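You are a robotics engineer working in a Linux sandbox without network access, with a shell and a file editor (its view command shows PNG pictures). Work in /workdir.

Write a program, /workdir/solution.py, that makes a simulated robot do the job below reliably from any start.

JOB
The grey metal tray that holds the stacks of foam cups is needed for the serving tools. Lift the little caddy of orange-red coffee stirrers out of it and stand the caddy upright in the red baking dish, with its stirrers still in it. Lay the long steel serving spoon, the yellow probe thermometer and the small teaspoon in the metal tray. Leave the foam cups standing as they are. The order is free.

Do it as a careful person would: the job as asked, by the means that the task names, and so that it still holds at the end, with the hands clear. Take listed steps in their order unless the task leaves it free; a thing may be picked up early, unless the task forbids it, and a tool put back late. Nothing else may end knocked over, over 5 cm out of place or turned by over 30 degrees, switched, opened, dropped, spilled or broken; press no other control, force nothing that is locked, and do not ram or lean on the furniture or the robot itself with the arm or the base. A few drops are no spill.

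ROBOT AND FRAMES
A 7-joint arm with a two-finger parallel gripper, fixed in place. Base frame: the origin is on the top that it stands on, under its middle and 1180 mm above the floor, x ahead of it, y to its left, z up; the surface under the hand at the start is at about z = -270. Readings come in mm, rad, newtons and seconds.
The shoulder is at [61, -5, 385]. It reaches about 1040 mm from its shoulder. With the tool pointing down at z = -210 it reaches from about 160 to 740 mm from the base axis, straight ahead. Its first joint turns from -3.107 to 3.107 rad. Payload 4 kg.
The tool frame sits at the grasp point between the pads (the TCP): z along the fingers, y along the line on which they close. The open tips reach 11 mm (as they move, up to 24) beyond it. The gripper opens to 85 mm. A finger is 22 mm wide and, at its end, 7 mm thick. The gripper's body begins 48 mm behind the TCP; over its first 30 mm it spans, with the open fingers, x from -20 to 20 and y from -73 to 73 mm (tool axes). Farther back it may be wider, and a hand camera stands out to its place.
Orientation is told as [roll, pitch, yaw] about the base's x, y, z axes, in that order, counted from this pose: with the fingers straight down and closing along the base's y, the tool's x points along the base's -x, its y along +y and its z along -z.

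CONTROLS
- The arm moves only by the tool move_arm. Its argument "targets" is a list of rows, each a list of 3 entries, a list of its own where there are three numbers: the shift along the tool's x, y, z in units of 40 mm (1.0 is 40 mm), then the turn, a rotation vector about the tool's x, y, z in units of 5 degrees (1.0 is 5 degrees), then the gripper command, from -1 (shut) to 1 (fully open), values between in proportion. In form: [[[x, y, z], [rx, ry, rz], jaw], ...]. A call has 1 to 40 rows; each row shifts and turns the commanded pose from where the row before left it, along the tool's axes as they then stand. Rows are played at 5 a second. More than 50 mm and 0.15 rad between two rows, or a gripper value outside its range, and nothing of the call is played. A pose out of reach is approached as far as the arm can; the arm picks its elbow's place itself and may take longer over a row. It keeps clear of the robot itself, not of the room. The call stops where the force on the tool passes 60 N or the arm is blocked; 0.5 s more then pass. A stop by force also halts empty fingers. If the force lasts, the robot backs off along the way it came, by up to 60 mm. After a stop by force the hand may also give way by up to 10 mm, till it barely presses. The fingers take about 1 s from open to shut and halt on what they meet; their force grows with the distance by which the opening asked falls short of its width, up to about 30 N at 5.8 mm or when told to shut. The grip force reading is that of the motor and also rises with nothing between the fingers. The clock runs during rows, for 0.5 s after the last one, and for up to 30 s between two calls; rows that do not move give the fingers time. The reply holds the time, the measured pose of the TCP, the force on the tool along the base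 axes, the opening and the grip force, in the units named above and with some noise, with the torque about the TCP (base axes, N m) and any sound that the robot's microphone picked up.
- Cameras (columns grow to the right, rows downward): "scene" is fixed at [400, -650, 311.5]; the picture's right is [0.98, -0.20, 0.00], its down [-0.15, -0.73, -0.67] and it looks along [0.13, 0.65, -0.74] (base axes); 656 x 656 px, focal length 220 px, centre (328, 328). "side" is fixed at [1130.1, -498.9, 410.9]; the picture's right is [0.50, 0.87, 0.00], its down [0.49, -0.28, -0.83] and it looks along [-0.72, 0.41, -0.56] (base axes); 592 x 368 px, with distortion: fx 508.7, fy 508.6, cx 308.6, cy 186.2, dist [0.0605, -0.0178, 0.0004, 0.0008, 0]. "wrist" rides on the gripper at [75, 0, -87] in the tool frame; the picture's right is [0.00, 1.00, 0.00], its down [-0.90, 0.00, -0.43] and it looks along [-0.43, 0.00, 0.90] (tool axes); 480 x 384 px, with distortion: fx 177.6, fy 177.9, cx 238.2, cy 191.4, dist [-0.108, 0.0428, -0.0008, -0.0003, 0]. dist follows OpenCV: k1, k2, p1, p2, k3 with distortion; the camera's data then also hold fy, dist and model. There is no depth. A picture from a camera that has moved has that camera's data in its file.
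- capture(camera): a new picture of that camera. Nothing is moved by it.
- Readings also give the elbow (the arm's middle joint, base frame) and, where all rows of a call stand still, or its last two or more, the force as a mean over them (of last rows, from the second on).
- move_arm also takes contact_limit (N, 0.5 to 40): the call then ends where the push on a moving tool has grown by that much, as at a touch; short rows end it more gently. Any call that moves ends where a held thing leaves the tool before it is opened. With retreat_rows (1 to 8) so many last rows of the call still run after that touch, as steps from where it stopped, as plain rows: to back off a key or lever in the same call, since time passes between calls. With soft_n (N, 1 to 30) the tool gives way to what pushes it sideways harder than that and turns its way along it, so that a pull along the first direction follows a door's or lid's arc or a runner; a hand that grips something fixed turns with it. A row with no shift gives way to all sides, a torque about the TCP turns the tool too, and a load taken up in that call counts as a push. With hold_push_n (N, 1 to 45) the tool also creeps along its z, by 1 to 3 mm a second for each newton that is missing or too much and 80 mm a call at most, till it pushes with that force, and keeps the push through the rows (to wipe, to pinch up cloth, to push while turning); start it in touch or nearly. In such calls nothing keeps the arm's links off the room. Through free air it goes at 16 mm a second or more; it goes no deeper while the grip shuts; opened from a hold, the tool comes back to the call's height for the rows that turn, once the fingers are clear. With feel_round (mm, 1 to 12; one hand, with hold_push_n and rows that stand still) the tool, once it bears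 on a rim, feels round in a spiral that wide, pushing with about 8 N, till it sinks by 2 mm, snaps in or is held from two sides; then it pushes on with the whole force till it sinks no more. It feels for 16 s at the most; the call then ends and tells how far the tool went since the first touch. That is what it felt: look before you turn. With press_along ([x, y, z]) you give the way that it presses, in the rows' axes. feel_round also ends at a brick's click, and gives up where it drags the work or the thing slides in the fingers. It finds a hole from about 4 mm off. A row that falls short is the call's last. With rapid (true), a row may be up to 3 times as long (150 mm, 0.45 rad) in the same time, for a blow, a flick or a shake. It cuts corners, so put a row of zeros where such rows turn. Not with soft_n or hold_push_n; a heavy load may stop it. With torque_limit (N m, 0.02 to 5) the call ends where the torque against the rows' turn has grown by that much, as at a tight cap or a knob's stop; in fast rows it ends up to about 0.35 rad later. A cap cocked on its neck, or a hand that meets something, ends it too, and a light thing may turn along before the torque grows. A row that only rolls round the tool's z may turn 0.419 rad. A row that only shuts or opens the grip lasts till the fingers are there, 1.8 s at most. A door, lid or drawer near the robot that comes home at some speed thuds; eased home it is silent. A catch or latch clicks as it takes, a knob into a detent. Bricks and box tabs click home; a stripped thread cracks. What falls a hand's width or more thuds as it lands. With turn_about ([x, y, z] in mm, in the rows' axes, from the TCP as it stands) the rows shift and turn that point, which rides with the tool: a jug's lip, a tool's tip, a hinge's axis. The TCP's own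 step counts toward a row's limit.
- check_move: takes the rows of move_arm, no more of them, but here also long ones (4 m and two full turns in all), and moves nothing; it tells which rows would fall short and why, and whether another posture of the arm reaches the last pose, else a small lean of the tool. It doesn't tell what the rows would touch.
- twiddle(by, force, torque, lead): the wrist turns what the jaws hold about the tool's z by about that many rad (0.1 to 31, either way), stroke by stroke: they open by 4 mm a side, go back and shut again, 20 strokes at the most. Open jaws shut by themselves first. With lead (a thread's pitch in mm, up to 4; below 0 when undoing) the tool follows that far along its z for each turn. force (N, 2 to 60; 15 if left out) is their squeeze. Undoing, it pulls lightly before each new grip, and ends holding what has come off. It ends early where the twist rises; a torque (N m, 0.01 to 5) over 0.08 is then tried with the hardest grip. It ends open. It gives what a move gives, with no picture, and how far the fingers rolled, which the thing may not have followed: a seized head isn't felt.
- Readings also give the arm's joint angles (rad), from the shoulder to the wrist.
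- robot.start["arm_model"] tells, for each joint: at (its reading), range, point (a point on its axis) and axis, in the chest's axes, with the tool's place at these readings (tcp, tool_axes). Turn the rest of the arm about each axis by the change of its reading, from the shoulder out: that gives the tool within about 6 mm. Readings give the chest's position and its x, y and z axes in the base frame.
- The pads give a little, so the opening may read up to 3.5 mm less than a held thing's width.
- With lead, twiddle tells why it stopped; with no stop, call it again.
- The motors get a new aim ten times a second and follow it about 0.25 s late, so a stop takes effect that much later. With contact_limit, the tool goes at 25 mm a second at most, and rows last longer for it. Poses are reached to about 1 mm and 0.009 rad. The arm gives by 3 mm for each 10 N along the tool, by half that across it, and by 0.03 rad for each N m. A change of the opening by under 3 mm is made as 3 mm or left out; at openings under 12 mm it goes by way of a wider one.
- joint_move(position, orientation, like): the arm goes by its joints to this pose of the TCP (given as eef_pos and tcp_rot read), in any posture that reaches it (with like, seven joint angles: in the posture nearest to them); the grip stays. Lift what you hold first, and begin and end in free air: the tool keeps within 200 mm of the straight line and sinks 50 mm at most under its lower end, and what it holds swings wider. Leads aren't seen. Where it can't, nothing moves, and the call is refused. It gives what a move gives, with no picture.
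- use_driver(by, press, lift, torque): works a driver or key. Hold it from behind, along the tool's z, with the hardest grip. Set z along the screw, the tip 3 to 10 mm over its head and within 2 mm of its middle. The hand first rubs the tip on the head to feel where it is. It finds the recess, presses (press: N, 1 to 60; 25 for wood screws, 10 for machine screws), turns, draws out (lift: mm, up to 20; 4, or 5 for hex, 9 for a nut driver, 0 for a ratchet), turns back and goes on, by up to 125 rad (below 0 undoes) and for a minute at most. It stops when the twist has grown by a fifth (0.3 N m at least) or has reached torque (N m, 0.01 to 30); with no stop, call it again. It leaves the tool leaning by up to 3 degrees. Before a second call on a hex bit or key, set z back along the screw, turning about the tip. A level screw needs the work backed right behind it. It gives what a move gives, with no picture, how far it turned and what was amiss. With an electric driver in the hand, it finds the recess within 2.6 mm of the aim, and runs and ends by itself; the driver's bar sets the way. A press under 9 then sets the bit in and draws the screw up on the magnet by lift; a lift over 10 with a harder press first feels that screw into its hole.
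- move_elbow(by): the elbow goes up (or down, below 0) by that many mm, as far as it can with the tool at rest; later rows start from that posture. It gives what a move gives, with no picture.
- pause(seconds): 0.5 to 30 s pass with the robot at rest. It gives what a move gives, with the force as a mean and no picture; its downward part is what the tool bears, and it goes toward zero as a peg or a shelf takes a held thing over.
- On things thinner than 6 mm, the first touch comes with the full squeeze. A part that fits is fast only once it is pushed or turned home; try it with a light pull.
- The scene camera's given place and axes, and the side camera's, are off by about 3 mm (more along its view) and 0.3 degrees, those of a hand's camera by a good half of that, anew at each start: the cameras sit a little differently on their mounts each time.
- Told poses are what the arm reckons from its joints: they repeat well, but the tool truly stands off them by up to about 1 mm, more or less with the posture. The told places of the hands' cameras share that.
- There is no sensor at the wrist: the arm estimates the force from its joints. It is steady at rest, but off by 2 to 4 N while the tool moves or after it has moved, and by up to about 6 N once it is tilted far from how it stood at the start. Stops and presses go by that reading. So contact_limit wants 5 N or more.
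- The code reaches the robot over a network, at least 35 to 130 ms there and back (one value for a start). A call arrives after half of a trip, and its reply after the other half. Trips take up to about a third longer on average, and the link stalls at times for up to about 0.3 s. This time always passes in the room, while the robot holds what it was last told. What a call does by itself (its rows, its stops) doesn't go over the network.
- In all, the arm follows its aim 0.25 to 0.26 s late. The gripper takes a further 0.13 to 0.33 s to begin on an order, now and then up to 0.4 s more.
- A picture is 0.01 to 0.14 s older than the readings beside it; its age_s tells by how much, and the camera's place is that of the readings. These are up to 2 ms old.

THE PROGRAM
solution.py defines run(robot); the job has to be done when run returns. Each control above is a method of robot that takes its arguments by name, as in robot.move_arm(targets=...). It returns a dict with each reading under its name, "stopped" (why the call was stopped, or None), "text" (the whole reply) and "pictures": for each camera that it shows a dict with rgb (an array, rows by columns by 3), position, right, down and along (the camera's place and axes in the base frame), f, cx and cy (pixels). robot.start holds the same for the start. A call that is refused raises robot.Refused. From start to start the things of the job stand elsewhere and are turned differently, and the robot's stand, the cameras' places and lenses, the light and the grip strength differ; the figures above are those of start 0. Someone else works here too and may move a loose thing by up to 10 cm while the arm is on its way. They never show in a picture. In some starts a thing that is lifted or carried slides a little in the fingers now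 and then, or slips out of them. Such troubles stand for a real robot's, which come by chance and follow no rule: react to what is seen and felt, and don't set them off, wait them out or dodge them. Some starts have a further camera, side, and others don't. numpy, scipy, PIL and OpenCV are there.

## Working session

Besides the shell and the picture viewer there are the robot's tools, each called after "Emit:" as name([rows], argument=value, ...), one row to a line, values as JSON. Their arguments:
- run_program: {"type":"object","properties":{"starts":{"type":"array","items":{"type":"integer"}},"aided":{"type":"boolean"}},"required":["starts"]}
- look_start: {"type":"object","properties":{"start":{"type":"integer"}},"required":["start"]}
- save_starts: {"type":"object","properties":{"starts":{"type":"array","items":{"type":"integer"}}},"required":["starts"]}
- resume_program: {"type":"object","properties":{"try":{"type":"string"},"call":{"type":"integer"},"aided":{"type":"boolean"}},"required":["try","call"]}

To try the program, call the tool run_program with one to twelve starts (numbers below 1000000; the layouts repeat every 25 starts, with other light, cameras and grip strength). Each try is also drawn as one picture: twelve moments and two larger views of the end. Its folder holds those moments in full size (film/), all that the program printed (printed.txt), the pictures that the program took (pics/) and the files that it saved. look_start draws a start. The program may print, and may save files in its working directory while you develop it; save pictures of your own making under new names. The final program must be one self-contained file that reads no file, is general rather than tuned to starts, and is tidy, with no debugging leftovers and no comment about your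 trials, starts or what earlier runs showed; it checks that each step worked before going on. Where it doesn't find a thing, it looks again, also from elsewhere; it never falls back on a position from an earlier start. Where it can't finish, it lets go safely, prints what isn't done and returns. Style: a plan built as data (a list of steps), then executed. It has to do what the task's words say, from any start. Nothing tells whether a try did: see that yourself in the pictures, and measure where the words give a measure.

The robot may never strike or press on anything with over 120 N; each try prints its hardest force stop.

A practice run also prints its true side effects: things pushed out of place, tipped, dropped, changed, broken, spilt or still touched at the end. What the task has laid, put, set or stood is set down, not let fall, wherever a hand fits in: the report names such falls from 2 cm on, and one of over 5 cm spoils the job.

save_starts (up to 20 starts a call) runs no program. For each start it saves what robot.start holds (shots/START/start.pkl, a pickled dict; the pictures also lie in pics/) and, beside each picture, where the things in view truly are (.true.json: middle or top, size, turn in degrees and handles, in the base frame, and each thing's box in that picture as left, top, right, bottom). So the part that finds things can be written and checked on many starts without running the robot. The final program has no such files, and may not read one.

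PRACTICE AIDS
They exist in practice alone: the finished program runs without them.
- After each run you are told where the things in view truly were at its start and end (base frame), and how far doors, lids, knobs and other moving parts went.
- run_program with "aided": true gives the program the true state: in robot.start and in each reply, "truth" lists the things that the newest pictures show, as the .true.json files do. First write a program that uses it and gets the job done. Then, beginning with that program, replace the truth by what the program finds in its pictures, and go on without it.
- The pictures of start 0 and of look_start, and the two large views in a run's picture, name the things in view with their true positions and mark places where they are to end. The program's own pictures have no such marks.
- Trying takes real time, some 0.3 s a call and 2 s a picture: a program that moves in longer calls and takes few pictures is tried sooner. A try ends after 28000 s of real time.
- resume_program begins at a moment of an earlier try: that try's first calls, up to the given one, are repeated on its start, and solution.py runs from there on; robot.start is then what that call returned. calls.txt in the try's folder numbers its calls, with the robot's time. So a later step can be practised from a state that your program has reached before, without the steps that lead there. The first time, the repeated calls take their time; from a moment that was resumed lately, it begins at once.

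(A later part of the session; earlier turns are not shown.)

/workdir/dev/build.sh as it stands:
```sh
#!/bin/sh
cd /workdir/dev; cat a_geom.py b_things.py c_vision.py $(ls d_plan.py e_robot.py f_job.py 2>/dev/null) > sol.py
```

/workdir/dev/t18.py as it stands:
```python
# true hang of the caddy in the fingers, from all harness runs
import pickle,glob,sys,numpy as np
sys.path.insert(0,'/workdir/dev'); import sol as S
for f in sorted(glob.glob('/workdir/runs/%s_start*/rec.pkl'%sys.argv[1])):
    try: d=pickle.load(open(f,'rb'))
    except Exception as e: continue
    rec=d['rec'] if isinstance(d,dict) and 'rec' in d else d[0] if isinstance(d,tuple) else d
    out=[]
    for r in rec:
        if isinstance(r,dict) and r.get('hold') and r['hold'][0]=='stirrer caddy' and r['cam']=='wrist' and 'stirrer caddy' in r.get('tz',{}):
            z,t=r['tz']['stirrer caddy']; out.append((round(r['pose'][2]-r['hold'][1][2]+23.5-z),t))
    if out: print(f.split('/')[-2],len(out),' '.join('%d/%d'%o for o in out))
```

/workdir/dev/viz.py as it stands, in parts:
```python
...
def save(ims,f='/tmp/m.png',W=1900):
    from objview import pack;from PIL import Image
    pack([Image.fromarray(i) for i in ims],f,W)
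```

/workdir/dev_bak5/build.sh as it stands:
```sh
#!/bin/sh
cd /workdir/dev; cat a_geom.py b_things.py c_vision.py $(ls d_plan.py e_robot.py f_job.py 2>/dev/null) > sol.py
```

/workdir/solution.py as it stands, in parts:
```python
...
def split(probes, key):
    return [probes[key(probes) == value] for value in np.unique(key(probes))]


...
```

Emit:
run_program(starts=[1121,257,866,1013,939,153], aided=true)

```text
start 1121: the program ran to its end; ended at 427 s after 252 calls; force stops 0; side effects: none; picture: runs/046_start1121/film.png
truly, at the start (base frame, mm): stirrer caddy middle [560.0, 616.0, 27.0], turned 135.0 degrees; dish top [123.0, 451.0, 5.0], turned 22.0 degrees; serving spoon middle [309.0, 121.0, 11.0], turned 61.0 degrees; galvanised cup tray top [635.0, 595.0, 3.0], turned 135.0 degrees; probe thermometer middle [237.0, 652.0, 10.0], turned -39.0 degrees; teaspoon middle [458.0, 704.0, 7.0], turned -164.0 degrees; baking dish middle [123.0, 451.0, 29.0], turned 22.0 degrees; probe thermometer on button middle [307.0, 596.0, 28.0], slid to -0.0 (shut 0.0, open 4.0)
truly, at the end (base frame, mm): stirrer caddy middle [123.0, 451.0, 28.0], turned -174.0 degrees; dish top [123.0, 451.0, 5.0], turned 22.0 degrees; serving spoon middle [309.0, 121.0, 11.0], turned 61.0 degrees; galvanised cup tray top [635.0, 595.0, 3.0], turned 135.0 degrees; probe thermometer middle [237.0, 652.0, 10.0], turned -39.0 degrees; teaspoon middle [458.0, 704.0, 7.0], turned -164.0 degrees; coffee stirrer middle [133.0, 461.0, 43.0], turned -174.0 degrees; coffee stirrer middle [145.0, 462.0, 43.0], turned -174.0 degrees; coffee stirrer middle [121.0, 460.0, 43.0], turned -174.0 degrees; coffee stirrer middle [109.0, 458.0, 43.0], turned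 -174.0 degrees; coffee stirrer middle [97.0, 457.0, 43.0], turned -174.0 degrees; baking dish middle [123.0, 451.0, 29.0], turned 22.0 degrees
truly, parts that move: probe thermometer on button slides from 0 (shut) to 4 (open) mm: -0 at the start, -0 to -0 on the way, -0 at the end
The job is done.
bad 2 calls 245 sim 427 cpu 78

start 257: the program ran to its end; ended at 405 s after 242 calls; force stops 0; side effects: none; picture: runs/046_start257/film.png
truly, at the start (base frame, mm): stirrer caddy middle [390.0, -281.0, -243.0], turned 0.0 degrees; dish top [437.0, 46.0, -265.0], turned 179.0 degrees; serving spoon middle [474.0, 230.0, -259.0], turned -158.0 degrees; galvanised cup tray top [322.0, -320.0, -267.0], turned 0.0 degrees; probe thermometer middle [619.0, -355.0, -260.0], turned 30.0 degrees; teaspoon middle [674.0, -190.0, -263.0], turned 174.0 degrees; baking dish middle [437.0, 46.0, -241.0], turned 179.0 degrees
truly, at the end (base frame, mm): stirrer caddy middle [437.0, 46.0, -242.0], turned 44.0 degrees; dish top [437.0, 46.0, -265.0], turned 179.0 degrees; serving spoon middle [474.0, 230.0, -259.0], turned -158.0 degrees; galvanised cup tray top [322.0, -320.0, -267.0], turned 0.0 degrees; probe thermometer middle [619.0, -355.0, -260.0], turned 30.0 degrees; teaspoon middle [674.0, -190.0, -263.0], turned 174.0 degrees; coffee stirrer middle [443.0, 41.0, -227.0], turned 44.0 degrees; coffee stirrer middle [435.0, 32.0, -227.0], turned 44.0 degrees; coffee stirrer middle [452.0, 49.0, -227.0], turned 44.0 degrees; coffee stirrer middle [426.0, 24.0, -227.0], turned 44.0 degrees; coffee stirrer middle [461.0, 57.0, -227.0], turned 44.0 degrees; baking dish middle [437.0, 46.0, -241.0], turned 179.0 degrees
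truly, parts that move: probe thermometer on button slides from 0 (shut) to 4 (open) mm: -0 at the start, -0 to -0 on the way, -0 at the end
The job is done.
bad 0 calls 242 sim 404 cpu 92

start 866: the program ran to its end; ended at 381 s after 237 calls; force stops 0; side effects: none; picture: runs/046_start866/film.png
truly, at the start (base frame, mm): stirrer caddy middle [546.0, 6.0, -243.0], turned 45.0 degrees; dish top [368.0, 269.0, -265.0], turned 45.0 degrees; serving spoon middle [261.0, 433.0, -259.0], turned 71.0 degrees; galvanised cup tray top [525.0, -69.0, -267.0], turned 45.0 degrees; probe thermometer middle [741.0, 146.0, -260.0], turned -102.0 degrees; teaspoon middle [544.0, 175.0, -263.0], turned -41.0 degrees; baking dish middle [368.0, 269.0, -241.0], turned 45.0 degrees
truly, at the end (base frame, mm): stirrer caddy middle [365.0, 270.0, -242.0], turned 60.0 degrees; dish top [368.0, 269.0, -265.0], turned 45.0 degrees; serving spoon middle [261.0, 433.0, -259.0], turned 71.0 degrees; galvanised cup tray top [525.0, -69.0, -267.0], turned 45.0 degrees; probe thermometer middle [741.0, 146.0, -260.0], turned -102.0 degrees; teaspoon middle [544.0, 175.0, -263.0], turned -41.0 degrees; coffee stirrer middle [366.0, 256.0, -227.0], turned 60.0 degrees; coffee stirrer middle [360.0, 245.0, -227.0], turned 60.0 degrees; coffee stirrer middle [372.0, 266.0, -227.0], turned 60.0 degrees; coffee stirrer middle [378.0, 277.0, -227.0], turned 60.0 degrees; coffee stirrer middle [384.0, 287.0, -227.0], turned 60.0 degrees; baking dish middle [368.0, 269.0, -241.0], turned 45.0 degrees
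truly, parts that move: probe thermometer on button slides from 0 (shut) to 4 (open) mm: -0 at the start, -0 to -0 on the way, -0 at the end; tea towel drawer slides from 0 (shut) to 400 (open) mm: 0 at the start, 0 to 0 on the way, 0 at the end
The job is done.
bad 0 calls 237 sim 380 cpu 85

start 1013: the program ran to its end; ended at 535 s after 314 calls; force stops 0; side effects: none; picture: runs/046_start1013/film.png
truly, at the start (base frame, mm): stirrer caddy middle [250.0, -462.0, -243.0], turned -178.0 degrees; dish top [520.0, 1.0, -265.0], turned -4.0 degrees; serving spoon middle [304.0, 172.0, -259.0], turned -15.0 degrees; galvanised cup tray top [316.0, -421.0, -267.0], turned -178.0 degrees; probe thermometer middle [687.0, -415.0, -260.0], turned -113.0 degrees; teaspoon middle [686.0, -209.0, -263.0], turned 114.0 degrees; foam cup middle [310.0, -286.0, -24.0], turned -178.0 degrees; foam cup middle [394.0, -273.0, 42.0], turned -178.0 degrees; foam cup middle [394.0, -273.0, 25.0], turned -178.0 degrees; foam cup middle [310.0, -286.0, -40.0], turned -178.0 degrees; foam cup middle [394.0, -273.0, 9.0], turned -178.0 degrees; foam cup middle [394.0, -273.0, -8.0], turned -178.0 degrees; foam cup middle [310.0, -286.0, -57.0], turned -178.0 degrees; foam cup middle [394.0, -273.0, -24.0], turned -178.0 degrees; foam cup middle [310.0, -286.0, -73.0], turned -178.0 degrees; foam cup middle [394.0, -273.0, -41.0], turned -178.0 degrees
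truly, at the end (base frame, mm): stirrer caddy middle [521.0, 0.0, -242.0], turned -155.0 degrees; dish top [520.0, 1.0, -265.0], turned -4.0 degrees; serving spoon middle [304.0, 172.0, -259.0], turned -15.0 degrees; galvanised cup tray top [316.0, -421.0, -267.0], turned -178.0 degrees; probe thermometer middle [687.0, -415.0, -260.0], turned -113.0 degrees; teaspoon middle [686.0, -209.0, -263.0], turned 114.0 degrees; foam cup middle [394.0, -273.0, 42.0], turned -178.0 degrees; foam cup middle [394.0, -273.0, 25.0], turned -178.0 degrees; foam cup middle [394.0, -273.0, 9.0], turned -178.0 degrees; foam cup middle [394.0, -273.0, -8.0], turned -178.0 degrees; foam cup middle [394.0, -273.0, -24.0], turned -178.0 degrees; foam cup middle [394.0, -273.0, -41.0], turned -178.0 degrees; foam cup middle [394.0, -273.0, -57.0], turned -178.0 degrees; coffee stirrer middle [506.0, 3.0, -227.0], turned -155.0 degrees; coffee stirrer middle [518.0, 8.0, -227.0], turned -155.0 degrees; coffee stirrer middle [495.0, -3.0, -227.0], turned -155.0 degrees
truly, parts that move: probe thermometer on button slides from 0 (shut) to 4 (open) mm: -0 at the start, -0 to -0 on the way, -0 at the end; tea towel drawer slides from 0 (shut) to 400 (open) mm: 0 at the start, 0 to 0 on the way, 0 at the end
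The job is done.
bad 0 calls 314 sim 535 cpu 98

start 939: the program ran to its end; ended at 567 s after 313 calls; force stops 0; side effects: none; picture: runs/046_start939/film.png
truly, at the start (base frame, mm): stirrer caddy middle [317.0, -501.0, -243.0], turned -178.0 degrees; dish top [399.0, 18.0, -265.0], turned 9.0 degrees; serving spoon middle [301.0, 323.0, -259.0], turned -108.0 degrees; galvanised cup tray top [384.0, -460.0, -267.0], turned -178.0 degrees; probe thermometer middle [622.0, -242.0, -260.0], turned 92.0 degrees; teaspoon middle [695.0, -271.0, -263.0], turned 73.0 degrees; foam cup middle [463.0, -312.0, 42.0], turned -178.0 degrees; foam cup middle [463.0, -312.0, 25.0], turned -178.0 degrees; foam cup middle [463.0, -312.0, 9.0], turned -178.0 degrees; foam cup middle [463.0, -312.0, -8.0], turned -178.0 degrees; foam cup middle [463.0, -312.0, -24.0], turned -178.0 degrees; foam cup middle [379.0, -325.0, -24.0], turned -178.0 degrees; foam cup middle [463.0, -312.0, -41.0], turned -178.0 degrees; foam cup middle [379.0, -325.0, -40.0], turned -178.0 degrees; foam cup middle [463.0, -312.0, -57.0], turned -178.0 degrees; foam cup middle [379.0, -325.0, -57.0], turned -178.0 degrees
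truly, at the end (base frame, mm): stirrer caddy middle [403.0, 16.0, -242.0], turned -170.0 degrees; dish top [399.0, 18.0, -265.0], turned 9.0 degrees; serving spoon middle [301.0, 323.0, -259.0], turned -108.0 degrees; galvanised cup tray top [384.0, -460.0, -267.0], turned -178.0 degrees; probe thermometer middle [622.0, -242.0, -260.0], turned 92.0 degrees; teaspoon middle [695.0, -271.0, -263.0], turned 73.0 degrees; foam cup middle [463.0, -312.0, 42.0], turned -178.0 degrees; coffee stirrer middle [388.0, 22.0, -227.0], turned -170.0 degrees; coffee stirrer middle [377.0, 20.0, -227.0], turned -170.0 degrees; coffee stirrer middle [400.0, 24.0, -227.0], turned -170.0 degrees; coffee stirrer middle [413.0, 26.0, -227.0], turned -170.0 degrees; coffee stirrer middle [424.0, 28.0, -227.0], turned -170.0 degrees; foam cup middle [463.0, -312.0, 25.0], turned -178.0 degrees; foam cup middle [463.0, -312.0, 9.0], turned -178.0 degrees; foam cup middle [463.0, -312.0, -8.0], turned -178.0 degrees; baking dish middle [399.0, 18.0, -241.0], turned 9.0 degrees
truly, parts that move: probe thermometer on button slides from 0 (shut) to 4 (open) mm: -0 at the start, -0 to -0 on the way, -0 at the end; tea towel drawer slides from 0 (shut) to 400 (open) mm: 0 at the start, 0 to 0 on the way, 0 at the end
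The job is done.
bad 0 calls 313 sim 567 cpu 126

start 153: the program ran to its end; ended at 418 s after 254 calls; force stops 0; side effects: none; picture: runs/046_start153/film.png
truly, at the start (base frame, mm): stirrer caddy middle [390.0, -331.0, -243.0], turned 0.0 degrees; dish top [592.0, 3.0, -265.0], turned -2.0 degrees; serving spoon middle [491.0, 351.0, -259.0], turned 33.0 degrees; galvanised cup tray top [322.0, -370.0, -267.0], turned 0.0 degrees; probe thermometer middle [628.0, -487.0, -260.0], turned 90.0 degrees; teaspoon middle [592.0, -296.0, -263.0], turned 58.0 degrees; coffee stirrer middle [414.0, -340.0, -228.0], turned 0.0 degrees; coffee stirrer middle [402.0, -340.0, -228.0], turned 0.0 degrees; baking dish middle [592.0, 3.0, -241.0], turned -2.0 degrees; coffee stirrer middle [390.0, -340.0, -228.0], turned 0.0 degrees; foam cup middle [408.0, -505.0, -106.0], turned 0.0 degrees; foam cup middle [323.0, -505.0, -24.0], turned 0.0 degrees; coffee stirrer middle [378.0, -340.0, -228.0], turned 0.0 degrees; coffee stirrer middle [366.0, -340.0, -228.0], turned 0.0 degrees; foam cup middle [323.0, -505.0, -40.0], turned 0.0 degrees; foam cup middle [408.0, -505.0, -122.0], turned 0.0 degrees
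truly, at the end (base frame, mm): stirrer caddy middle [594.0, 7.0, -242.0], turned 14.0 degrees; dish top [592.0, 3.0, -265.0], turned -2.0 degrees; serving spoon middle [491.0, 351.0, -259.0], turned 33.0 degrees; galvanised cup tray top [322.0, -370.0, -267.0], turned 0.0 degrees; probe thermometer middle [628.0, -487.0, -260.0], turned 90.0 degrees; teaspoon middle [592.0, -296.0, -263.0], turned 58.0 degrees; coffee stirrer middle [583.0, -4.0, -227.0], turned 14.0 degrees; coffee stirrer middle [571.0, -7.0, -227.0], turned 14.0 degrees; coffee stirrer middle [595.0, -1.0, -227.0], turned 14.0 degrees; coffee stirrer middle [607.0, 1.0, -227.0], turned 14.0 degrees; coffee stirrer middle [619.0, 4.0, -227.0], turned 14.0 degrees; baking dish middle [592.0, 3.0, -241.0], turned -2.0 degrees
truly, parts that move: probe thermometer on button slides from 0 (shut) to 4 (open) mm: -0 at the start, -0 to -0 on the way, -0 at the end; tea towel drawer slides from 0 (shut) to 400 (open) mm: 0 at the start, 0 to 0 on the way, 0 at the end
The job is done.
bad 0 calls 254 sim 418 cpu 92
```

```bash
cd /workdir; cp final_v4.py solution.py; sed -i 's/if out and max(o\[0\] for o in out)-min(o\[0\] for o in out)>3:/if out:/' dev/t18.py; python3 dev/t18.py 046 | cut -c1-260; for f in runs/046*/log.txt; do echo $f; grep -E "pick_up" $f | sed 's/.*caddy//' | tr '\n' ' '; echo; grep sighted $f | sed 's/.*level //; s/ score.*//' | tr '\n' ' '; echo; done
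```

```text
046_start1013 14 1/0 9/1 1/0 7/1 2/0 2/0 1/0 20/1 2/0 9/2 2/0 2/1 1/0 14/4
046_start1121 14 -3/0 -2/0 -2/0 -1/0 -3/0 -3/0 -4/0 0/2 -3/0 -3/0 -5/0 3/3 -4/0 -3/1
046_start153 14 -3/0 0/2 3/0 3/0 3/0 7/1 1/0 3/1 2/0 1/0 2/0 2/0 0/0 6/2
046_start257 14 2/0 3/0 2/0 19/2 1/0 7/1 3/0 10/1 2/0 4/1 2/0 2/0 2/0 3/0
046_start866 14 2/0 2/0 4/0 7/1 -1/0 2/2 3/0 3/0 1/0 6/3 2/0 3/0 2/0 5/1
046_start939 14 1/0 9/3 0/0 3/4 2/0 6/5 1/0 4/3 1/0 1/0 3/0 7/6 1/0 13/5
runs/046_start1013/log.txt
 (0 0 30)(1.57 -0.00 0.00)  (0 1 31)(1.57 -0.10 0.00)  (0 0 30)(1.57 -0.00 0.00)  (0 0 30)(1.57 -0.00 0.00)  (0 0 30)(1.57 -0.00 0.00)  (0 0 30)(1.57 -0.00 0.00)  (0 0 30)(1.57 -0.00 0.00) 
-268.3 -268.3 -268.3 -267.8 -267.8 -268.3 -267.6 
runs/046_start1121/log.txt
 (0 3 33)(4.71 0.30 0.00)  (0 3 33)(4.71 0.30 0.00)  (0 3 33)(4.71 0.30 0.00)  (0 3 33)(4.71 0.30 0.00)  (0 3 33)(4.71 0.30 0.00)  (0 4 33)(4.71 0.40 0.00)  (0 3 33)(4.71 0.30 0.00) 
-2.4 -2.1 -2.9 -3.1 -3.1 -4.4 -3.4 
runs/046_start153/log.txt
 (-0 -0 30)(4.71 -0.00 0.00)  (-0 -0 30)(4.71 -0.00 0.00)  (-0 -1 39)(4.71 -0.10 0.00)  (-0 -1 42)(4.71 -0.10 0.00)  (-0 -1 42)(4.71 -0.10 0.00)  (-0 -1 42)(4.71 -0.10 0.00)  (-0 -1 42)(4.71 -0.10 0.00) 
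-272.4 -267.7 -267.2 -268.4 -267.9 -267.9 -268.7 
runs/046_start257/log.txt
 (-0 -0 30)(4.71 -0.00 0.00)  (-0 -0 30)(4.71 -0.00 0.00)  (-0 -0 30)(4.71 -0.00 0.00)  (-0 -0 30)(4.71 -0.00 0.00)  (-0 -0 30)(4.71 -0.00 0.00)  (-0 -0 30)(4.71 -0.00 0.00)  (-0 -0 30)(4.71 -0.00 0.00) 
-268.2 -266.9 -267.4 -267.4 -267.9 -267.9 -267.2 
runs/046_start866/log.txt
 (-0 -0 30)(4.71 -0.00 0.00)  (-0 -0 30)(4.71 -0.00 0.00)  (-0 -0 30)(4.71 -0.00 0.00)  (-0 -0 30)(4.71 -0.00 0.00)  (-0 -1 39)(4.71 -0.10 0.00)  (-0 -1 39)(4.71 -0.10 0.00)  (-0 -1 42)(4.71 -0.10 0.00) 
-267.6 -266.4 -269.1 -267.9 -268.1 -267.6 -267.6 
runs/046_start939/log.txt
 (0 1 39)(1.57 -0.10 0.00)  (0 1 31)(1.57 -0.10 0.00)  (0 1 31)(1.57 -0.10 0.00)  (0 1 31)(1.57 -0.10 0.00)  (0 1 31)(1.57 -0.10 0.00)  (0 1 31)(1.57 -0.10 0.00)  (0 1 31)(1.57 -0.10 0.00) 
-269.4 -268.6 -268.1 -268.1 -268.6 -268.1 -268.1 
```

```bash
cd /workdir; grep BAD runs/046_start1121/log.txt | cut -c1-200; sh dev/build.sh; cp dev/sol.py solution.py; cp dev/sol.py final_v5.py; diff final_v4.py final_v5.py; python3 -c "import solution"; awk 'length>120' solution.py | wc -l
```

```text
[20 29s] search serving spoon 7 r 0.25 score 0.25 err (626.9 107.6 135.3) tz (11.0, 0) 6.0s BAD
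[20 29s] search teaspoon 7 r 0.17 score 0.17 err (250.9 476.7 -138.3) tz (7.0, 0) 6.4s BAD
251c251
<     blur=5, faint=0.035, sure=0.27, sag=18,
---
>     blur=5, faint=0.035, sure=0.27, sag=24,
254,255c254,255
<     grips=(Grip((0,), np.pi / 2, 70, FULL_OPEN, 22, 0.6, 0), Grip((0,), np.pi / 2, 70, FULL_OPEN, 25, 0.9, 0),
<            Grip((0,), 0, 36, FULL_OPEN, 25, 0.6, 0)))
---
>     grips=(Grip((0,), np.pi / 2, 70, FULL_OPEN, 14, 0.6, 0), Grip((0,), np.pi / 2, 70, FULL_OPEN, 22, 0.6, 0),
>            Grip((0,), np.pi / 2, 70, FULL_OPEN, 25, 0.9, 0), Grip((0,), 0, 36, FULL_OPEN, 25, 0.6, 0)))
1404c1404
<                 if self.arm.pose[2] < pose[2] + 18:
---
>                 if self.arm.pose[2] < pose[2] + self.hold.thing.sag + 12:
1435c1435
<                     self.go(self.source + 25 * UP)
---
>                     self.go(self.source + 40 * UP)
0
```

Emit:
run_program(starts=[1121,1200,1201,1202,1203,1204,1205,1206,1207,1208,1209,1210])

```text
start 1121: the program ran to its end; ended at 444 s after 245 calls; force stops 0; side effects: none; picture: runs/047_start1121/film.png
truly, at the start (base frame, mm): stirrer caddy middle [560.0, 616.0, 27.0], turned 135.0 degrees; dish top [123.0, 451.0, 5.0], turned 22.0 degrees; serving spoon middle [309.0, 121.0, 11.0], turned 61.0 degrees; galvanised cup tray top [635.0, 595.0, 3.0], turned 135.0 degrees; probe thermometer middle [237.0, 652.0, 10.0], turned -39.0 degrees; teaspoon middle [458.0, 704.0, 7.0], turned -164.0 degrees; baking dish middle [123.0, 451.0, 29.0], turned 22.0 degrees; probe thermometer on button middle [307.0, 596.0, 28.0], slid to -0.0 (shut 0.0, open 4.0)
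truly, at the end (base frame, mm): stirrer caddy middle [121.0, 451.0, 28.0], turned -173.0 degrees; dish top [123.0, 451.0, 5.0], turned 22.0 degrees; serving spoon middle [585.0, 554.0, 15.0], turned -175.0 degrees; galvanised cup tray top [635.0, 595.0, 3.0], turned 135.0 degrees; probe thermometer middle [637.0, 485.0, 14.0], turned -147.0 degrees; teaspoon middle [592.0, 639.0, 11.0], turned -135.0 degrees; coffee stirrer middle [132.0, 461.0, 43.0], turned -173.0 degrees; coffee stirrer middle [120.0, 460.0, 43.0], turned -173.0 degrees; coffee stirrer middle [144.0, 463.0, 43.0], turned -173.0 degrees; coffee stirrer middle [108.0, 458.0, 43.0], turned -173.0 degrees; coffee stirrer middle [96.0, 456.0, 43.0], turned -173.0 degrees; baking dish middle [123.0, 451.0, 29.0], turned 22.0 degrees
truly, parts that move: probe thermometer on button slides from 0 (shut) to 4 (open) mm: -0 at the start, -0 to -0 on the way, -0 at the end
serving spoon: the serving spoon does not show where it was
serving spoon: the held thing left the tool; the commanded pose is now the measured one
The job is done.

start 1200: the program ran to its end; ended at 335 s after 195 calls; force stops 0; side effects: none; picture: runs/047_start1200/film.png
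truly, at the start (base frame, mm): stirrer caddy middle [390.0, -281.0, -243.0], turned 0.0 degrees; dish top [479.0, 154.0, -265.0], turned -141.0 degrees; serving spoon middle [413.0, 428.0, -259.0], turned -4.0 degrees; galvanised cup tray top [322.0, -320.0, -267.0], turned 0.0 degrees; probe thermometer middle [658.0, -164.0, -260.0], turned 81.0 degrees; teaspoon middle [494.0, -154.0, -263.0], turned -87.0 degrees; baking dish middle [479.0, 154.0, -241.0], turned -141.0 degrees
truly, at the end (base frame, mm): stirrer caddy middle [477.0, 156.0, -242.0], turned 40.0 degrees; dish top [479.0, 154.0, -265.0], turned -141.0 degrees; serving spoon middle [252.0, -267.0, -255.0], turned -78.0 degrees; galvanised cup tray top [322.0, -320.0, -267.0], turned 0.0 degrees; probe thermometer middle [380.0, -274.0, -256.0], turned 90.0 degrees; teaspoon middle [299.0, -220.0, -259.0], turned -89.0 degrees; coffee stirrer middle [474.0, 141.0, -227.0], turned 40.0 degrees; coffee stirrer middle [483.0, 149.0, -227.0], turned 40.0 degrees; coffee stirrer middle [464.0, 134.0, -227.0], turned 40.0 degrees; coffee stirrer middle [492.0, 157.0, -227.0], turned 40.0 degrees; coffee stirrer middle [501.0, 165.0, -227.0], turned 40.0 degrees; baking dish middle [479.0, 154.0, -241.0], turned -141.0 degrees
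truly, parts that move: probe thermometer on button slides from 0 (shut) to 4 (open) mm: -0 at the start, -0 to -0 on the way, -0 at the end
The job is done.

start 1201: the program ran to its end; ended at 574 s after 337 calls; force stops 0; side effects: none; picture: runs/047_start1201/film.png
truly, at the start (base frame, mm): stirrer caddy middle [803.0, 4.0, 27.0], turned 91.0 degrees; dish top [492.0, 179.0, 5.0], turned -86.0 degrees; serving spoon middle [291.0, -78.0, 11.0], turned -116.0 degrees; probe thermometer middle [827.0, 293.0, 10.0], turned 114.0 degrees; teaspoon middle [684.0, 269.0, 7.0], turned -80.0 degrees; baking dish middle [492.0, 179.0, 29.0], turned -86.0 degrees; probe thermometer on button middle [791.0, 376.0, 28.0], slid to -0.0 (shut 0.0, open 4.0); coffee stirrer middle [811.0, 28.0, 42.0], turned 91.0 degrees; coffee stirrer middle [811.0, 16.0, 42.0], turned 91.0 degrees; tea towel drawer middle [412.0, 176.0, -168.0], slid to 0.0 (shut 0.0, open 400.0); coffee stirrer middle [812.0, 4.0, 42.0], turned 91.0 degrees; coffee stirrer middle [812.0, -8.0, 42.0], turned 91.0 degrees
truly, at the end (base frame, mm): stirrer caddy middle [494.0, 180.0, 28.0], turned 94.0 degrees; dish top [492.0, 179.0, 5.0], turned -86.0 degrees; serving spoon middle [794.0, -90.0, 15.0], turned -16.0 degrees; galvanised cup tray top [843.0, -64.0, 3.0], turned 91.0 degrees; probe thermometer middle [798.0, -5.0, 14.0], turned 1.0 degrees; teaspoon middle [785.0, -44.0, 11.0], turned -8.0 degrees; coffee stirrer middle [502.0, 192.0, 43.0], turned 94.0 degrees; coffee stirrer middle [503.0, 180.0, 43.0], turned 94.0 degrees; coffee stirrer middle [501.0, 204.0, 43.0], turned 94.0 degrees; coffee stirrer middle [503.0, 168.0, 43.0], turned 94.0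 degrees; coffee stirrer middle [504.0, 156.0, 43.0], turned 94.0 degrees; baking dish middle [492.0, 179.0, 29.0], turned -86.0 degrees
truly, parts that move: probe thermometer on button slides from 0 (shut) to 4 (open) mm: -0 at the start, -0 to -0 on the way, -0 at the end; tea towel drawer slides from 0 (shut) to 400 (open) mm: 0 at the start, 0 to 0 on the way, 0 at the end; spoon drawer slides from 0 (shut) to 400 (open) mm: 0 at the start, 0 to 0 on the way, 0 at the end
serving spoon: the serving spoon does not show where it was
serving spoon: the serving spoon seems to have slid in the fingers
serving spoon: the serving spoon seems to have slid in the fingers
serving spoon: there is no sure place for the serving spoon in the metal tray
probe thermometer: the held thing left the tool; the commanded pose is now the measured one
The job is done.

start 1202: the program ran to its end; ended at 336 s after 200 calls; force stops 0; side effects: none; picture: runs/047_start1202/film.png
truly, at the start (base frame, mm): stirrer caddy middle [375.0, -262.0, -243.0], turned 2.0 degrees; dish top [450.0, 30.0, -265.0], turned 0.0 degrees; serving spoon middle [493.0, 261.0, -259.0], turned 46.0 degrees; galvanised cup tray top [308.0, -303.0, -267.0], turned 2.0 degrees; probe thermometer middle [593.0, -331.0, -260.0], turned 178.0 degrees; teaspoon middle [543.0, -147.0, -263.0], turned 125.0 degrees; foam cup middle [314.0, -438.0, -24.0], turned 2.0 degrees; foam cup middle [314.0, -438.0, -40.0], turned 2.0 degrees; foam cup middle [314.0, -438.0, -57.0], turned 2.0 degrees; foam cup middle [399.0, -435.0, -106.0], turned 2.0 degrees; foam cup middle [314.0, -438.0, -73.0], turned 2.0 degrees; foam cup middle [229.0, -451.0, 42.0], turned 2.0 degrees; foam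 cup middle [229.0, -451.0, 25.0], turned 2.0 degrees; foam cup middle [314.0, -438.0, -90.0], turned 2.0 degrees; foam cup middle [399.0, -435.0, -122.0], turned 2.0 degrees; foam cup middle [229.0, -451.0, 9.0], turned 2.0 degrees
truly, at the end (base frame, mm): stirrer caddy middle [449.0, 30.0, -242.0], turned 31.0 degrees; dish top [450.0, 30.0, -265.0], turned 0.0 degrees; serving spoon middle [312.0, -252.0, -255.0], turned -70.0 degrees; galvanised cup tray top [308.0, -303.0, -267.0], turned 2.0 degrees; probe thermometer middle [383.0, -244.0, -256.0], turned 104.0 degrees; teaspoon middle [265.0, -269.0, -259.0], turned 103.0 degrees; coffee stirrer middle [443.0, 17.0, -227.0], turned 31.0 degrees; coffee stirrer middle [454.0, 23.0, -227.0], turned 31.0 degrees; coffee stirrer middle [433.0, 11.0, -227.0], turned 31.0 degrees; coffee stirrer middle [464.0, 29.0, -227.0], turned 31.0 degrees; coffee stirrer middle [474.0, 35.0, -227.0], turned 31.0 degrees; baking dish middle [450.0, 30.0, -241.0], turned 0.0 degrees; probe thermometer on button middle [362.0, -156.0, -238.0], slid to -0.0 (shut 0.0, open 4.0)
truly, parts that move: probe thermometer on button slides from 0 (shut) to 4 (open) mm: -0 at the start, -0 to -0 on the way, -0 at the end; tea towel drawer slides from 0 (shut) to 400 (open) mm: 0 at the start, 0 to 0 on the way, 0 at the end; spoon drawer slides from 0 (shut) to 400 (open) mm: 0 at the start, 0 to 0 on the way, 0 at the end
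The job is done.

start 1203: the program ran to its end; ended at 352 s after 207 calls; force stops 0; side effects: none; picture: runs/047_start1203/film.png
truly, at the start (base frame, mm): stirrer caddy middle [390.0, -331.0, -243.0], turned 0.0 degrees; dish top [592.0, 3.0, -265.0], turned -2.0 degrees; serving spoon middle [491.0, 351.0, -259.0], turned 33.0 degrees; galvanised cup tray top [322.0, -370.0, -267.0], turned 0.0 degrees; probe thermometer middle [628.0, -487.0, -260.0], turned 90.0 degrees; teaspoon middle [592.0, -296.0, -263.0], turned 58.0 degrees; foam cup middle [323.0, -505.0, -24.0], turned 0.0 degrees; foam cup middle [238.0, -515.0, 42.0], turned 0.0 degrees; foam cup middle [323.0, -505.0, -40.0], turned 0.0 degrees; foam cup middle [238.0, -515.0, 25.0], turned 0.0 degrees; foam cup middle [238.0, -515.0, 9.0], turned 0.0 degrees; foam cup middle [323.0, -505.0, -57.0], turned 0.0 degrees; foam cup middle [238.0, -515.0, -8.0], turned 0.0 degrees; foam cup middle [323.0, -505.0, -73.0], turned 0.0 degrees; foam cup middle [238.0, -515.0, -24.0], turned 0.0 degrees; foam cup middle [238.0, -515.0, -41.0], turned 0.0 degrees
truly, at the end (base frame, mm): stirrer caddy middle [593.0, 6.0, -242.0], turned 29.0 degrees; dish top [592.0, 3.0, -265.0], turned -2.0 degrees; serving spoon middle [255.0, -316.0, -255.0], turned -78.0 degrees; galvanised cup tray top [322.0, -370.0, -267.0], turned 0.0 degrees; probe thermometer middle [383.0, -323.0, -256.0], turned 90.0 degrees; teaspoon middle [304.0, -264.0, -259.0], turned -89.0 degrees; coffee stirrer middle [587.0, -8.0, -227.0], turned 29.0 degrees; coffee stirrer middle [598.0, -2.0, -227.0], turned 29.0 degrees; coffee stirrer middle [576.0, -13.0, -227.0], turned 29.0 degrees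; coffee stirrer middle [608.0, 4.0, -227.0], turned 29.0 degrees; coffee stirrer middle [619.0, 10.0, -227.0], turned 29.0 degrees; baking dish middle [592.0, 3.0, -241.0], turned -2.0 degrees
truly, parts that move: probe thermometer on button slides from 0 (shut) to 4 (open) mm: -0 at the start, -0 to -0 on the way, -0 at the end; tea towel drawer slides from 0 (shut) to 400 (open) mm: 0 at the start, 0 to 0 on the way, 0 at the end; serving spoon drawer slides from 0 (shut) to 400 (open) mm: 0 at the start, 0 to 0 on the way, 0 at the end; spoon drawer slides from 0 (shut) to 400 (open) mm: 0 at the start, 0 to 0 on the way, 0 at the end
The job is done.

start 1204: the program ran to its end; ended at 339 s after 188 calls; force stops 0; side effects: none; picture: runs/047_start1204/film.png
truly, at the start (base frame, mm): stirrer caddy middle [831.0, 40.0, 27.0], turned 90.0 degrees; dish top [497.0, -43.0, 5.0], turned -104.0 degrees; serving spoon middle [174.0, 242.0, 11.0], turned 63.0 degrees; galvanised cup tray top [870.0, -28.0, 3.0], turned 90.0 degrees; probe thermometer middle [824.0, 326.0, 10.0], turned 7.0 degrees; teaspoon middle [706.0, 182.0, 7.0], turned 155.0 degrees; baking dish middle [497.0, -43.0, 29.0], turned -104.0 degrees; coffee stirrer middle [840.0, 64.0, 42.0], turned 90.0 degrees; coffee stirrer middle [840.0, 52.0, 42.0], turned 90.0 degrees; coffee stirrer middle [840.0, 40.0, 42.0], turned 90.0 degrees; coffee stirrer middle [840.0, 28.0, 42.0], turned 90.0 degrees; coffee stirrer middle [840.0, 16.0, 42.0], turned 90.0 degrees; galvanised cup tray middle [870.0, -28.0, 25.0], turned 90.0 degrees; foam cup middle [1005.0, 58.0, 164.0], turned 90.0 degrees
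truly, at the end (base frame, mm): stirrer caddy middle [498.0, -41.0, 28.0], turned 76.0 degrees; dish top [497.0, -43.0, 5.0], turned -104.0 degrees; serving spoon middle [803.0, -23.0, 15.0], turned 140.0 degrees; galvanised cup tray top [870.0, -28.0, 3.0], turned 90.0 degrees; probe thermometer middle [851.0, 10.0, 14.0], turned -40.0 degrees; teaspoon middle [769.0, -94.0, 11.0], turned 167.0 degrees; coffee stirrer middle [509.0, -32.0, 43.0], turned 76.0 degrees; coffee stirrer middle [506.0, -43.0, 43.0], turned 76.0 degrees; coffee stirrer middle [512.0, -20.0, 43.0], turned 76.0 degrees; coffee stirrer middle [504.0, -55.0, 43.0], turned 76.0 degrees; coffee stirrer middle [501.0, -67.0, 43.0], turned 76.0 degrees; baking dish middle [497.0, -43.0, 29.0], turned -104.0 degrees
truly, parts that move: tea towel drawer slides from 0 (shut) to 400 (open) mm: 0 at the start, 0 to 0 on the way, 0 at the end; serving spoon drawer slides from 0 (shut) to 400 (open) mm: 0 at the start, 0 to 0 on the way, 0 at the end; probe thermometer on button slides from 0 (shut) to 4 (open) mm: -0 at the start, -0 to -0 on the way, -0 at the end; spoon drawer slides from 0 (shut) to 400 (open) mm: 0 at the start, 0 to 0 on the way, 0 at the end
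probe thermometer: the probe thermometer does not show where it was
The job is done.

start 1205: the program ran to its end; ended at 364 s after 210 calls; force stops 0; side effects: none; picture: runs/047_start1205/film.png
truly, at the start (base frame, mm): stirrer caddy middle [390.0, -281.0, -243.0], turned 0.0 degrees; dish top [452.0, 48.0, -265.0], turned -176.0 degrees; serving spoon middle [529.0, 305.0, -259.0], turned 27.0 degrees; galvanised cup tray top [322.0, -320.0, -267.0], turned 0.0 degrees; probe thermometer middle [534.0, -328.0, -260.0], turned 65.0 degrees; teaspoon middle [682.0, -264.0, -263.0], turned 98.0 degrees; foam cup middle [323.0, -455.0, -24.0], turned 0.0 degrees; foam cup middle [323.0, -455.0, -40.0], turned 0.0 degrees; foam cup middle [323.0, -455.0, -57.0], turned 0.0 degrees; foam cup middle [408.0, -455.0, -106.0], turned 0.0 degrees; foam cup middle [323.0, -455.0, -73.0], turned 0.0 degrees; foam cup middle [238.0, -465.0, 42.0], turned 0.0 degrees; foam cup middle [238.0, -465.0, 25.0], turned 0.0 degrees; foam cup middle [408.0, -455.0, -122.0], turned 0.0 degrees; foam cup middle [323.0, -455.0, -90.0], turned 0.0 degrees; foam cup middle [238.0, -465.0, 9.0], turned 0.0 degrees
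truly, at the end (base frame, mm): stirrer caddy middle [452.0, 50.0, -242.0], turned 34.0 degrees; dish top [452.0, 48.0, -265.0], turned -176.0 degrees; serving spoon middle [256.0, -265.0, -255.0], turned -78.0 degrees; galvanised cup tray top [322.0, -320.0, -267.0], turned 0.0 degrees; probe thermometer middle [384.0, -277.0, -256.0], turned 90.0 degrees; teaspoon middle [296.0, -220.0, -259.0], turned 96.0 degrees; coffee stirrer middle [447.0, 36.0, -227.0], turned 34.0 degrees; coffee stirrer middle [457.0, 43.0, -227.0], turned 34.0 degrees; coffee stirrer middle [437.0, 30.0, -227.0], turned 34.0 degrees; coffee stirrer middle [466.0, 50.0, -227.0], turned 34.0 degrees; coffee stirrer middle [476.0, 57.0, -227.0], turned 34.0 degrees; baking dish middle [452.0, 48.0, -241.0], turned -176.0 degrees
truly, parts that move: probe thermometer on button slides from 0 (shut) to 4 (open) mm: -0 at the start, -0 to -0 on the way, -0 at the end; tea towel drawer slides from 0 (shut) to 400 (open) mm: 0 at the start, 0 to 0 on the way, 0 at the end; spoon drawer slides from 0 (shut) to 400 (open) mm: 0 at the start, 0 to 0 on the way, 0 at the end
The job is done.

start 1206: the program ran to its end; ended at 371 s after 206 calls; force stops 0; side effects: none; picture: runs/047_start1206/film.png
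truly, at the start (base frame, mm): stirrer caddy middle [390.0, -281.0, -243.0], turned 0.0 degrees; dish top [579.0, 109.0, -265.0], turned 86.0 degrees; serving spoon middle [350.0, 265.0, -259.0], turned 52.0 degrees; galvanised cup tray top [322.0, -320.0, -267.0], turned 0.0 degrees; probe thermometer middle [580.0, -256.0, -260.0], turned 62.0 degrees; teaspoon middle [707.0, -229.0, -263.0], turned -103.0 degrees; baking dish middle [579.0, 109.0, -241.0], turned 86.0 degrees
truly, at the end (base frame, mm): stirrer caddy middle [578.0, 111.0, -242.0], turned 85.0 degrees; dish top [579.0, 109.0, -265.0], turned 86.0 degrees; serving spoon middle [254.0, -263.0, -255.0], turned -78.0 degrees; galvanised cup tray top [322.0, -320.0, -267.0], turned 0.0 degrees; probe thermometer middle [384.0, -273.0, -256.0], turned 90.0 degrees; teaspoon middle [303.0, -212.0, -259.0], turned -92.0 degrees; coffee stirrer middle [589.0, 134.0, -227.0], turned 85.0 degrees; coffee stirrer middle [588.0, 122.0, -227.0], turned 85.0 degrees; coffee stirrer middle [587.0, 110.0, -227.0], turned 85.0 degrees; coffee stirrer middle [586.0, 98.0, -227.0], turned 85.0 degrees; coffee stirrer middle [585.0, 86.0, -227.0], turned 85.0 degrees; baking dish middle [579.0, 109.0, -241.0], turned 86.0 degrees
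truly, parts that move: probe thermometer on button slides from 0 (shut) to 4 (open) mm: -0 at the start, -0 to -0 on the way, -0 at the end; spoon drawer slides from 0 (shut) to 400 (open) mm: 0 at the start, 0 to 0 on the way, 0 at the end
The job is done.

start 1207: the program ran to its end; ended at 351 s after 205 calls; force stops 0; side effects: none; picture: runs/047_start1207/film.png
truly, at the start (base frame, mm): stirrer caddy middle [390.0, -281.0, -243.0], turned 0.0 degrees; dish top [437.0, 46.0, -265.0], turned 179.0 degrees; serving spoon middle [474.0, 230.0, -259.0], turned -158.0 degrees; galvanised cup tray top [322.0, -320.0, -267.0], turned 0.0 degrees; probe thermometer middle [619.0, -355.0, -260.0], turned 30.0 degrees; teaspoon middle [674.0, -190.0, -263.0], turned 174.0 degrees; foam cup middle [323.0, -455.0, -24.0], turned 0.0 degrees; foam cup middle [323.0, -455.0, -40.0], turned 0.0 degrees; foam cup middle [323.0, -455.0, -57.0], turned 0.0 degrees; foam cup middle [238.0, -465.0, 42.0], turned 0.0 degrees; foam cup middle [323.0, -455.0, -73.0], turned 0.0 degrees; foam cup middle [238.0, -465.0, 25.0], turned 0.0 degrees; foam cup middle [238.0, -465.0, 9.0], turned 0.0 degrees; foam cup middle [408.0, -455.0, -106.0], turned 0.0 degrees; foam cup middle [323.0, -455.0, -90.0], turned 0.0 degrees; foam cup middle [238.0, -465.0, -8.0], turned 0.0 degrees
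truly, at the end (base frame, mm): stirrer caddy middle [436.0, 48.0, -242.0], turned 44.0 degrees; dish top [437.0, 46.0, -265.0], turned 179.0 degrees; serving spoon middle [328.0, -270.0, -255.0], turned 108.0 degrees; galvanised cup tray top [322.0, -320.0, -267.0], turned 0.0 degrees; probe thermometer middle [256.0, -283.0, -256.0], turned -78.0 degrees; teaspoon middle [400.0, -295.0, -259.0], turned 89.0 degrees; coffee stirrer middle [442.0, 42.0, -227.0], turned 44.0 degrees; coffee stirrer middle [451.0, 50.0, -227.0], turned 44.0 degrees; coffee stirrer middle [433.0, 33.0, -227.0], turned 44.0 degrees; coffee stirrer middle [459.0, 58.0, -227.0], turned 44.0 degrees; coffee stirrer middle [425.0, 25.0, -227.0], turned 44.0 degrees; baking dish middle [437.0, 46.0, -241.0], turned 179.0 degrees
truly, parts that move: probe thermometer on button slides from 0 (shut) to 4 (open) mm: -0 at the start, -0 to -0 on the way, -0 at the end; spoon drawer slides from 0 (shut) to 400 (open) mm: 0 at the start, 0 to 0 on the way, 0 at the end
The job is done.

start 1208: the program ran to its end; ended at 353 s after 209 calls; force stops 0; side effects: none; picture: runs/047_start1208/film.png
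truly, at the start (base frame, mm): stirrer caddy middle [390.0, -281.0, -243.0], turned 0.0 degrees; dish top [457.0, 61.0, -265.0], turned 177.0 degrees; serving spoon middle [383.0, 326.0, -259.0], turned -172.0 degrees; galvanised cup tray top [322.0, -320.0, -267.0], turned 0.0 degrees; probe thermometer middle [690.0, -219.0, -260.0], turned -77.0 degrees; teaspoon middle [519.0, -274.0, -263.0], turned -116.0 degrees; baking dish middle [457.0, 61.0, -241.0], turned 177.0 degrees
truly, at the end (base frame, mm): stirrer caddy middle [455.0, 62.0, -242.0], turned 42.0 degrees; dish top [457.0, 61.0, -265.0], turned 177.0 degrees; serving spoon middle [325.0, -269.0, -255.0], turned 109.0 degrees; galvanised cup tray top [322.0, -320.0, -267.0], turned 0.0 degrees; probe thermometer middle [254.0, -258.0, -256.0], turned -78.0 degrees; teaspoon middle [397.0, -267.0, -259.0], turned -90.0 degrees; coffee stirrer middle [461.0, 56.0, -227.0], turned 42.0 degrees; coffee stirrer middle [452.0, 48.0, -227.0], turned 42.0 degrees; coffee stirrer middle [470.0, 64.0, -227.0], turned 42.0 degrees; coffee stirrer middle [443.0, 40.0, -227.0], turned 42.0 degrees; coffee stirrer middle [479.0, 72.0, -227.0], turned 42.0 degrees; baking dish middle [457.0, 61.0, -241.0], turned 177.0 degrees
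truly, parts that move: tea towel drawer slides from 0 (shut) to 400 (open) mm: 0 at the start, 0 to 0 on the way, 0 at the end; probe thermometer on button slides from 0 (shut) to 4 (open) mm: -0 at the start, -0 to -0 on the way, -0 at the end; serving spoon drawer slides from 0 (shut) to 400 (open) mm: 0 at the start, 0 to 0 on the way, 0 at the end; spoon drawer slides from 0 (shut) to 400 (open) mm: 0 at the start, 0 to 0 on the way, 0 at the end
probe thermometer: the probe thermometer does not show where it was
The job is done.

start 1209: the program ran to its end; ended at 321 s after 193 calls; force stops 0; side effects: none; picture: runs/047_start1209/film.png
truly, at the start (base frame, mm): stirrer caddy middle [390.0, -281.0, -243.0], turned 0.0 degrees; dish top [450.0, 30.0, -265.0], turned 0.0 degrees; serving spoon middle [536.0, 289.0, -259.0], turned 152.0 degrees; galvanised cup tray top [322.0, -320.0, -267.0], turned 0.0 degrees; probe thermometer middle [610.0, -290.0, -260.0], turned 90.0 degrees; teaspoon middle [669.0, -217.0, -263.0], turned -83.0 degrees; baking dish middle [450.0, 30.0, -241.0], turned 0.0 degrees
truly, at the end (base frame, mm): stirrer caddy middle [449.0, 30.0, -242.0], turned 31.0 degrees; dish top [450.0, 30.0, -265.0], turned 0.0 degrees; serving spoon middle [326.0, -273.0, -255.0], turned 110.0 degrees; galvanised cup tray top [322.0, -320.0, -267.0], turned 0.0 degrees; probe thermometer middle [390.0, -265.0, -256.0], turned 96.0 degrees; teaspoon middle [262.0, -318.0, -259.0], turned -92.0 degrees; coffee stirrer middle [443.0, 17.0, -227.0], turned 31.0 degrees; coffee stirrer middle [453.0, 23.0, -227.0], turned 31.0 degrees; coffee stirrer middle [432.0, 11.0, -227.0], turned 31.0 degrees; coffee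 stirrer middle [463.0, 29.0, -227.0], turned 31.0 degrees; coffee stirrer middle [474.0, 36.0, -227.0], turned 31.0 degrees; baking dish middle [450.0, 30.0, -241.0], turned 0.0 degrees
truly, parts that move: probe thermometer on button slides from 0 (shut) to 4 (open) mm: -0 at the start, -0 to -0 on the way, -0 at the end; tea towel drawer slides from 0 (shut) to 400 (open) mm: 0 at the start, 0 to 0 on the way, 0 at the end; serving spoon drawer slides from 0 (shut) to 400 (open) mm: 0 at the start, 0 to 0 on the way, 0 at the end; spoon drawer slides from 0 (shut) to 400 (open) mm: 0 at the start, 0 to 0 on the way, 0 at the end
The job is done.

start 1210: the program ran to its end; ended at 397 s after 231 calls; force stops 0; side effects: none; picture: runs/047_start1210/film.png
truly, at the start (base frame, mm): stirrer caddy middle [560.0, 616.0, 27.0], turned 135.0 degrees; dish top [307.0, 256.0, 5.0], turned 104.0 degrees; serving spoon middle [-26.0, 334.0, 11.0], turned 23.0 degrees; galvanised cup tray top [635.0, 595.0, 3.0], turned 135.0 degrees; probe thermometer middle [422.0, 826.0, 10.0], turned -5.0 degrees; teaspoon middle [201.0, 635.0, 7.0], turned 159.0 degrees; baking dish middle [307.0, 256.0, 29.0], turned 104.0 degrees
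truly, at the end (base frame, mm): stirrer caddy middle [303.0, 255.0, 28.0], turned 104.0 degrees; dish top [307.0, 256.0, 5.0], turned 104.0 degrees; serving spoon middle [597.0, 563.0, 15.0], turned -116.0 degrees; galvanised cup tray top [635.0, 595.0, 3.0], turned 135.0 degrees; probe thermometer middle [538.0, 596.0, 14.0], turned 51.0 degrees; teaspoon middle [667.0, 545.0, 11.0], turned 48.0 degrees; coffee stirrer middle [314.0, 245.0, 43.0], turned 104.0 degrees; coffee stirrer middle [311.0, 257.0, 43.0], turned 104.0 degrees; coffee stirrer middle [317.0, 234.0, 43.0], turned 104.0 degrees; coffee stirrer middle [308.0, 269.0, 43.0], turned 104.0 degrees; coffee stirrer middle [305.0, 280.0, 43.0], turned 104.0 degrees; baking dish middle [307.0, 256.0, 29.0], turned 104.0 degrees
truly, parts that move: tea towel drawer slides from 0 (shut) to 400 (open) mm: 0 at the start, 0 to 0 on the way, 0 at the end; serving spoon drawer slides from 0 (shut) to 400 (open) mm: 0 at the start, 0 to 0 on the way, 0 at the end; probe thermometer on button slides from 0 (shut) to 4 (open) mm: -0 at the start, -0 to -0 on the way, -0 at the end; spoon drawer slides from 0 (shut) to 400 (open) mm: 0 at the start, 0 to 0 on the way, 0 at the end
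probe thermometer: stopped in row 6: the held thing left the tool; the commanded pose is now the measured one
The job is done.
```

```bash
cd /workdir; cmp solution.py final_v5.py && echo same; sed -n 60,215p runs/047_start1201/calls.txt | awk '{printf "%s:%s ", $1,substr($4,1,1)}'; echo; rm -f /tmp/m.png; python3 - <<'E'
from PIL import Image, ImageDraw
import glob
fs=sorted(glob.glob('runs/047_start1201/pics/*_wrist.png'))
ns=[int(f.split('/')[-1][:3]) for f in fs]
sel=[(n,f) for n,f in zip(ns,fs) if n>70][:30]
W=Image.new('RGB',(320*6,256*5))
for i,(n,f) in enumerate(sel):
    im=Image.open(f).convert('RGB').resize((320,256),Image.LANCZOS)
    ImageDraw.Draw(im).text((5,5),str(n),fill=(0,255,255))
    W.paste(im,(320*(i%6),256*(i//6)))
W.save('/tmp/m.png')
E
```

```text
same
60:c 61:m 62:m 63:j 64:c 65:j 66:j 67:j 68:j 69:c 70:m 71:j 72:j 73:j 74:c 75:m 76:m 77:m 78:m 79:c 80:m 81:c 82:m 83:m 84:m 85:m 86:j 87:j 88:c 89:m 90:j 91:j 92:c 93:m 94:m 95:m 96:m 97:c 98:m 99:c 100:m 101:m 102:m 103:m 104:j 105:j 106:j 107:j 108:c 109:j 110:j 111:c 112:j 113:c 114:j 115:j 116:j 117:j 118:j 119:c 120:m 121:j 122:j 123:j 124:c 125:m 126:m 127:m 128:m 129:c 130:m 131:j 132:j 133:j 134:j 135:j 136:j 137:j 138:c 139:c 140:m 141:m 142:m 143:j 144:j 145:j 146:c 147:j 148:j 149:j 150:c 151:c 152:m 153:m 154:m 155:j 156:j 157:j 158:c 159:j 160:j 161:j 162:c 163:c 164:m 165:m 166:m 167:j 168:j 169:j 170:c 171:j 172:j 173:j 174:j 175:j 176:j 177:j 178:m 179:m 180:m 181:m 182:m 183:m 184:j 185:j 186:c 187:m 188:j 189:j 190:c 191:m 192:m 193:m 194:m 195:c 196:m 197:j 198:j 199:j 200:j 201:j 202:j 203:j 204:c 205:c 206:m 207:m 208:m 209:m 210:j 211:j 212:c 213:c 214:c 215:j 
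```

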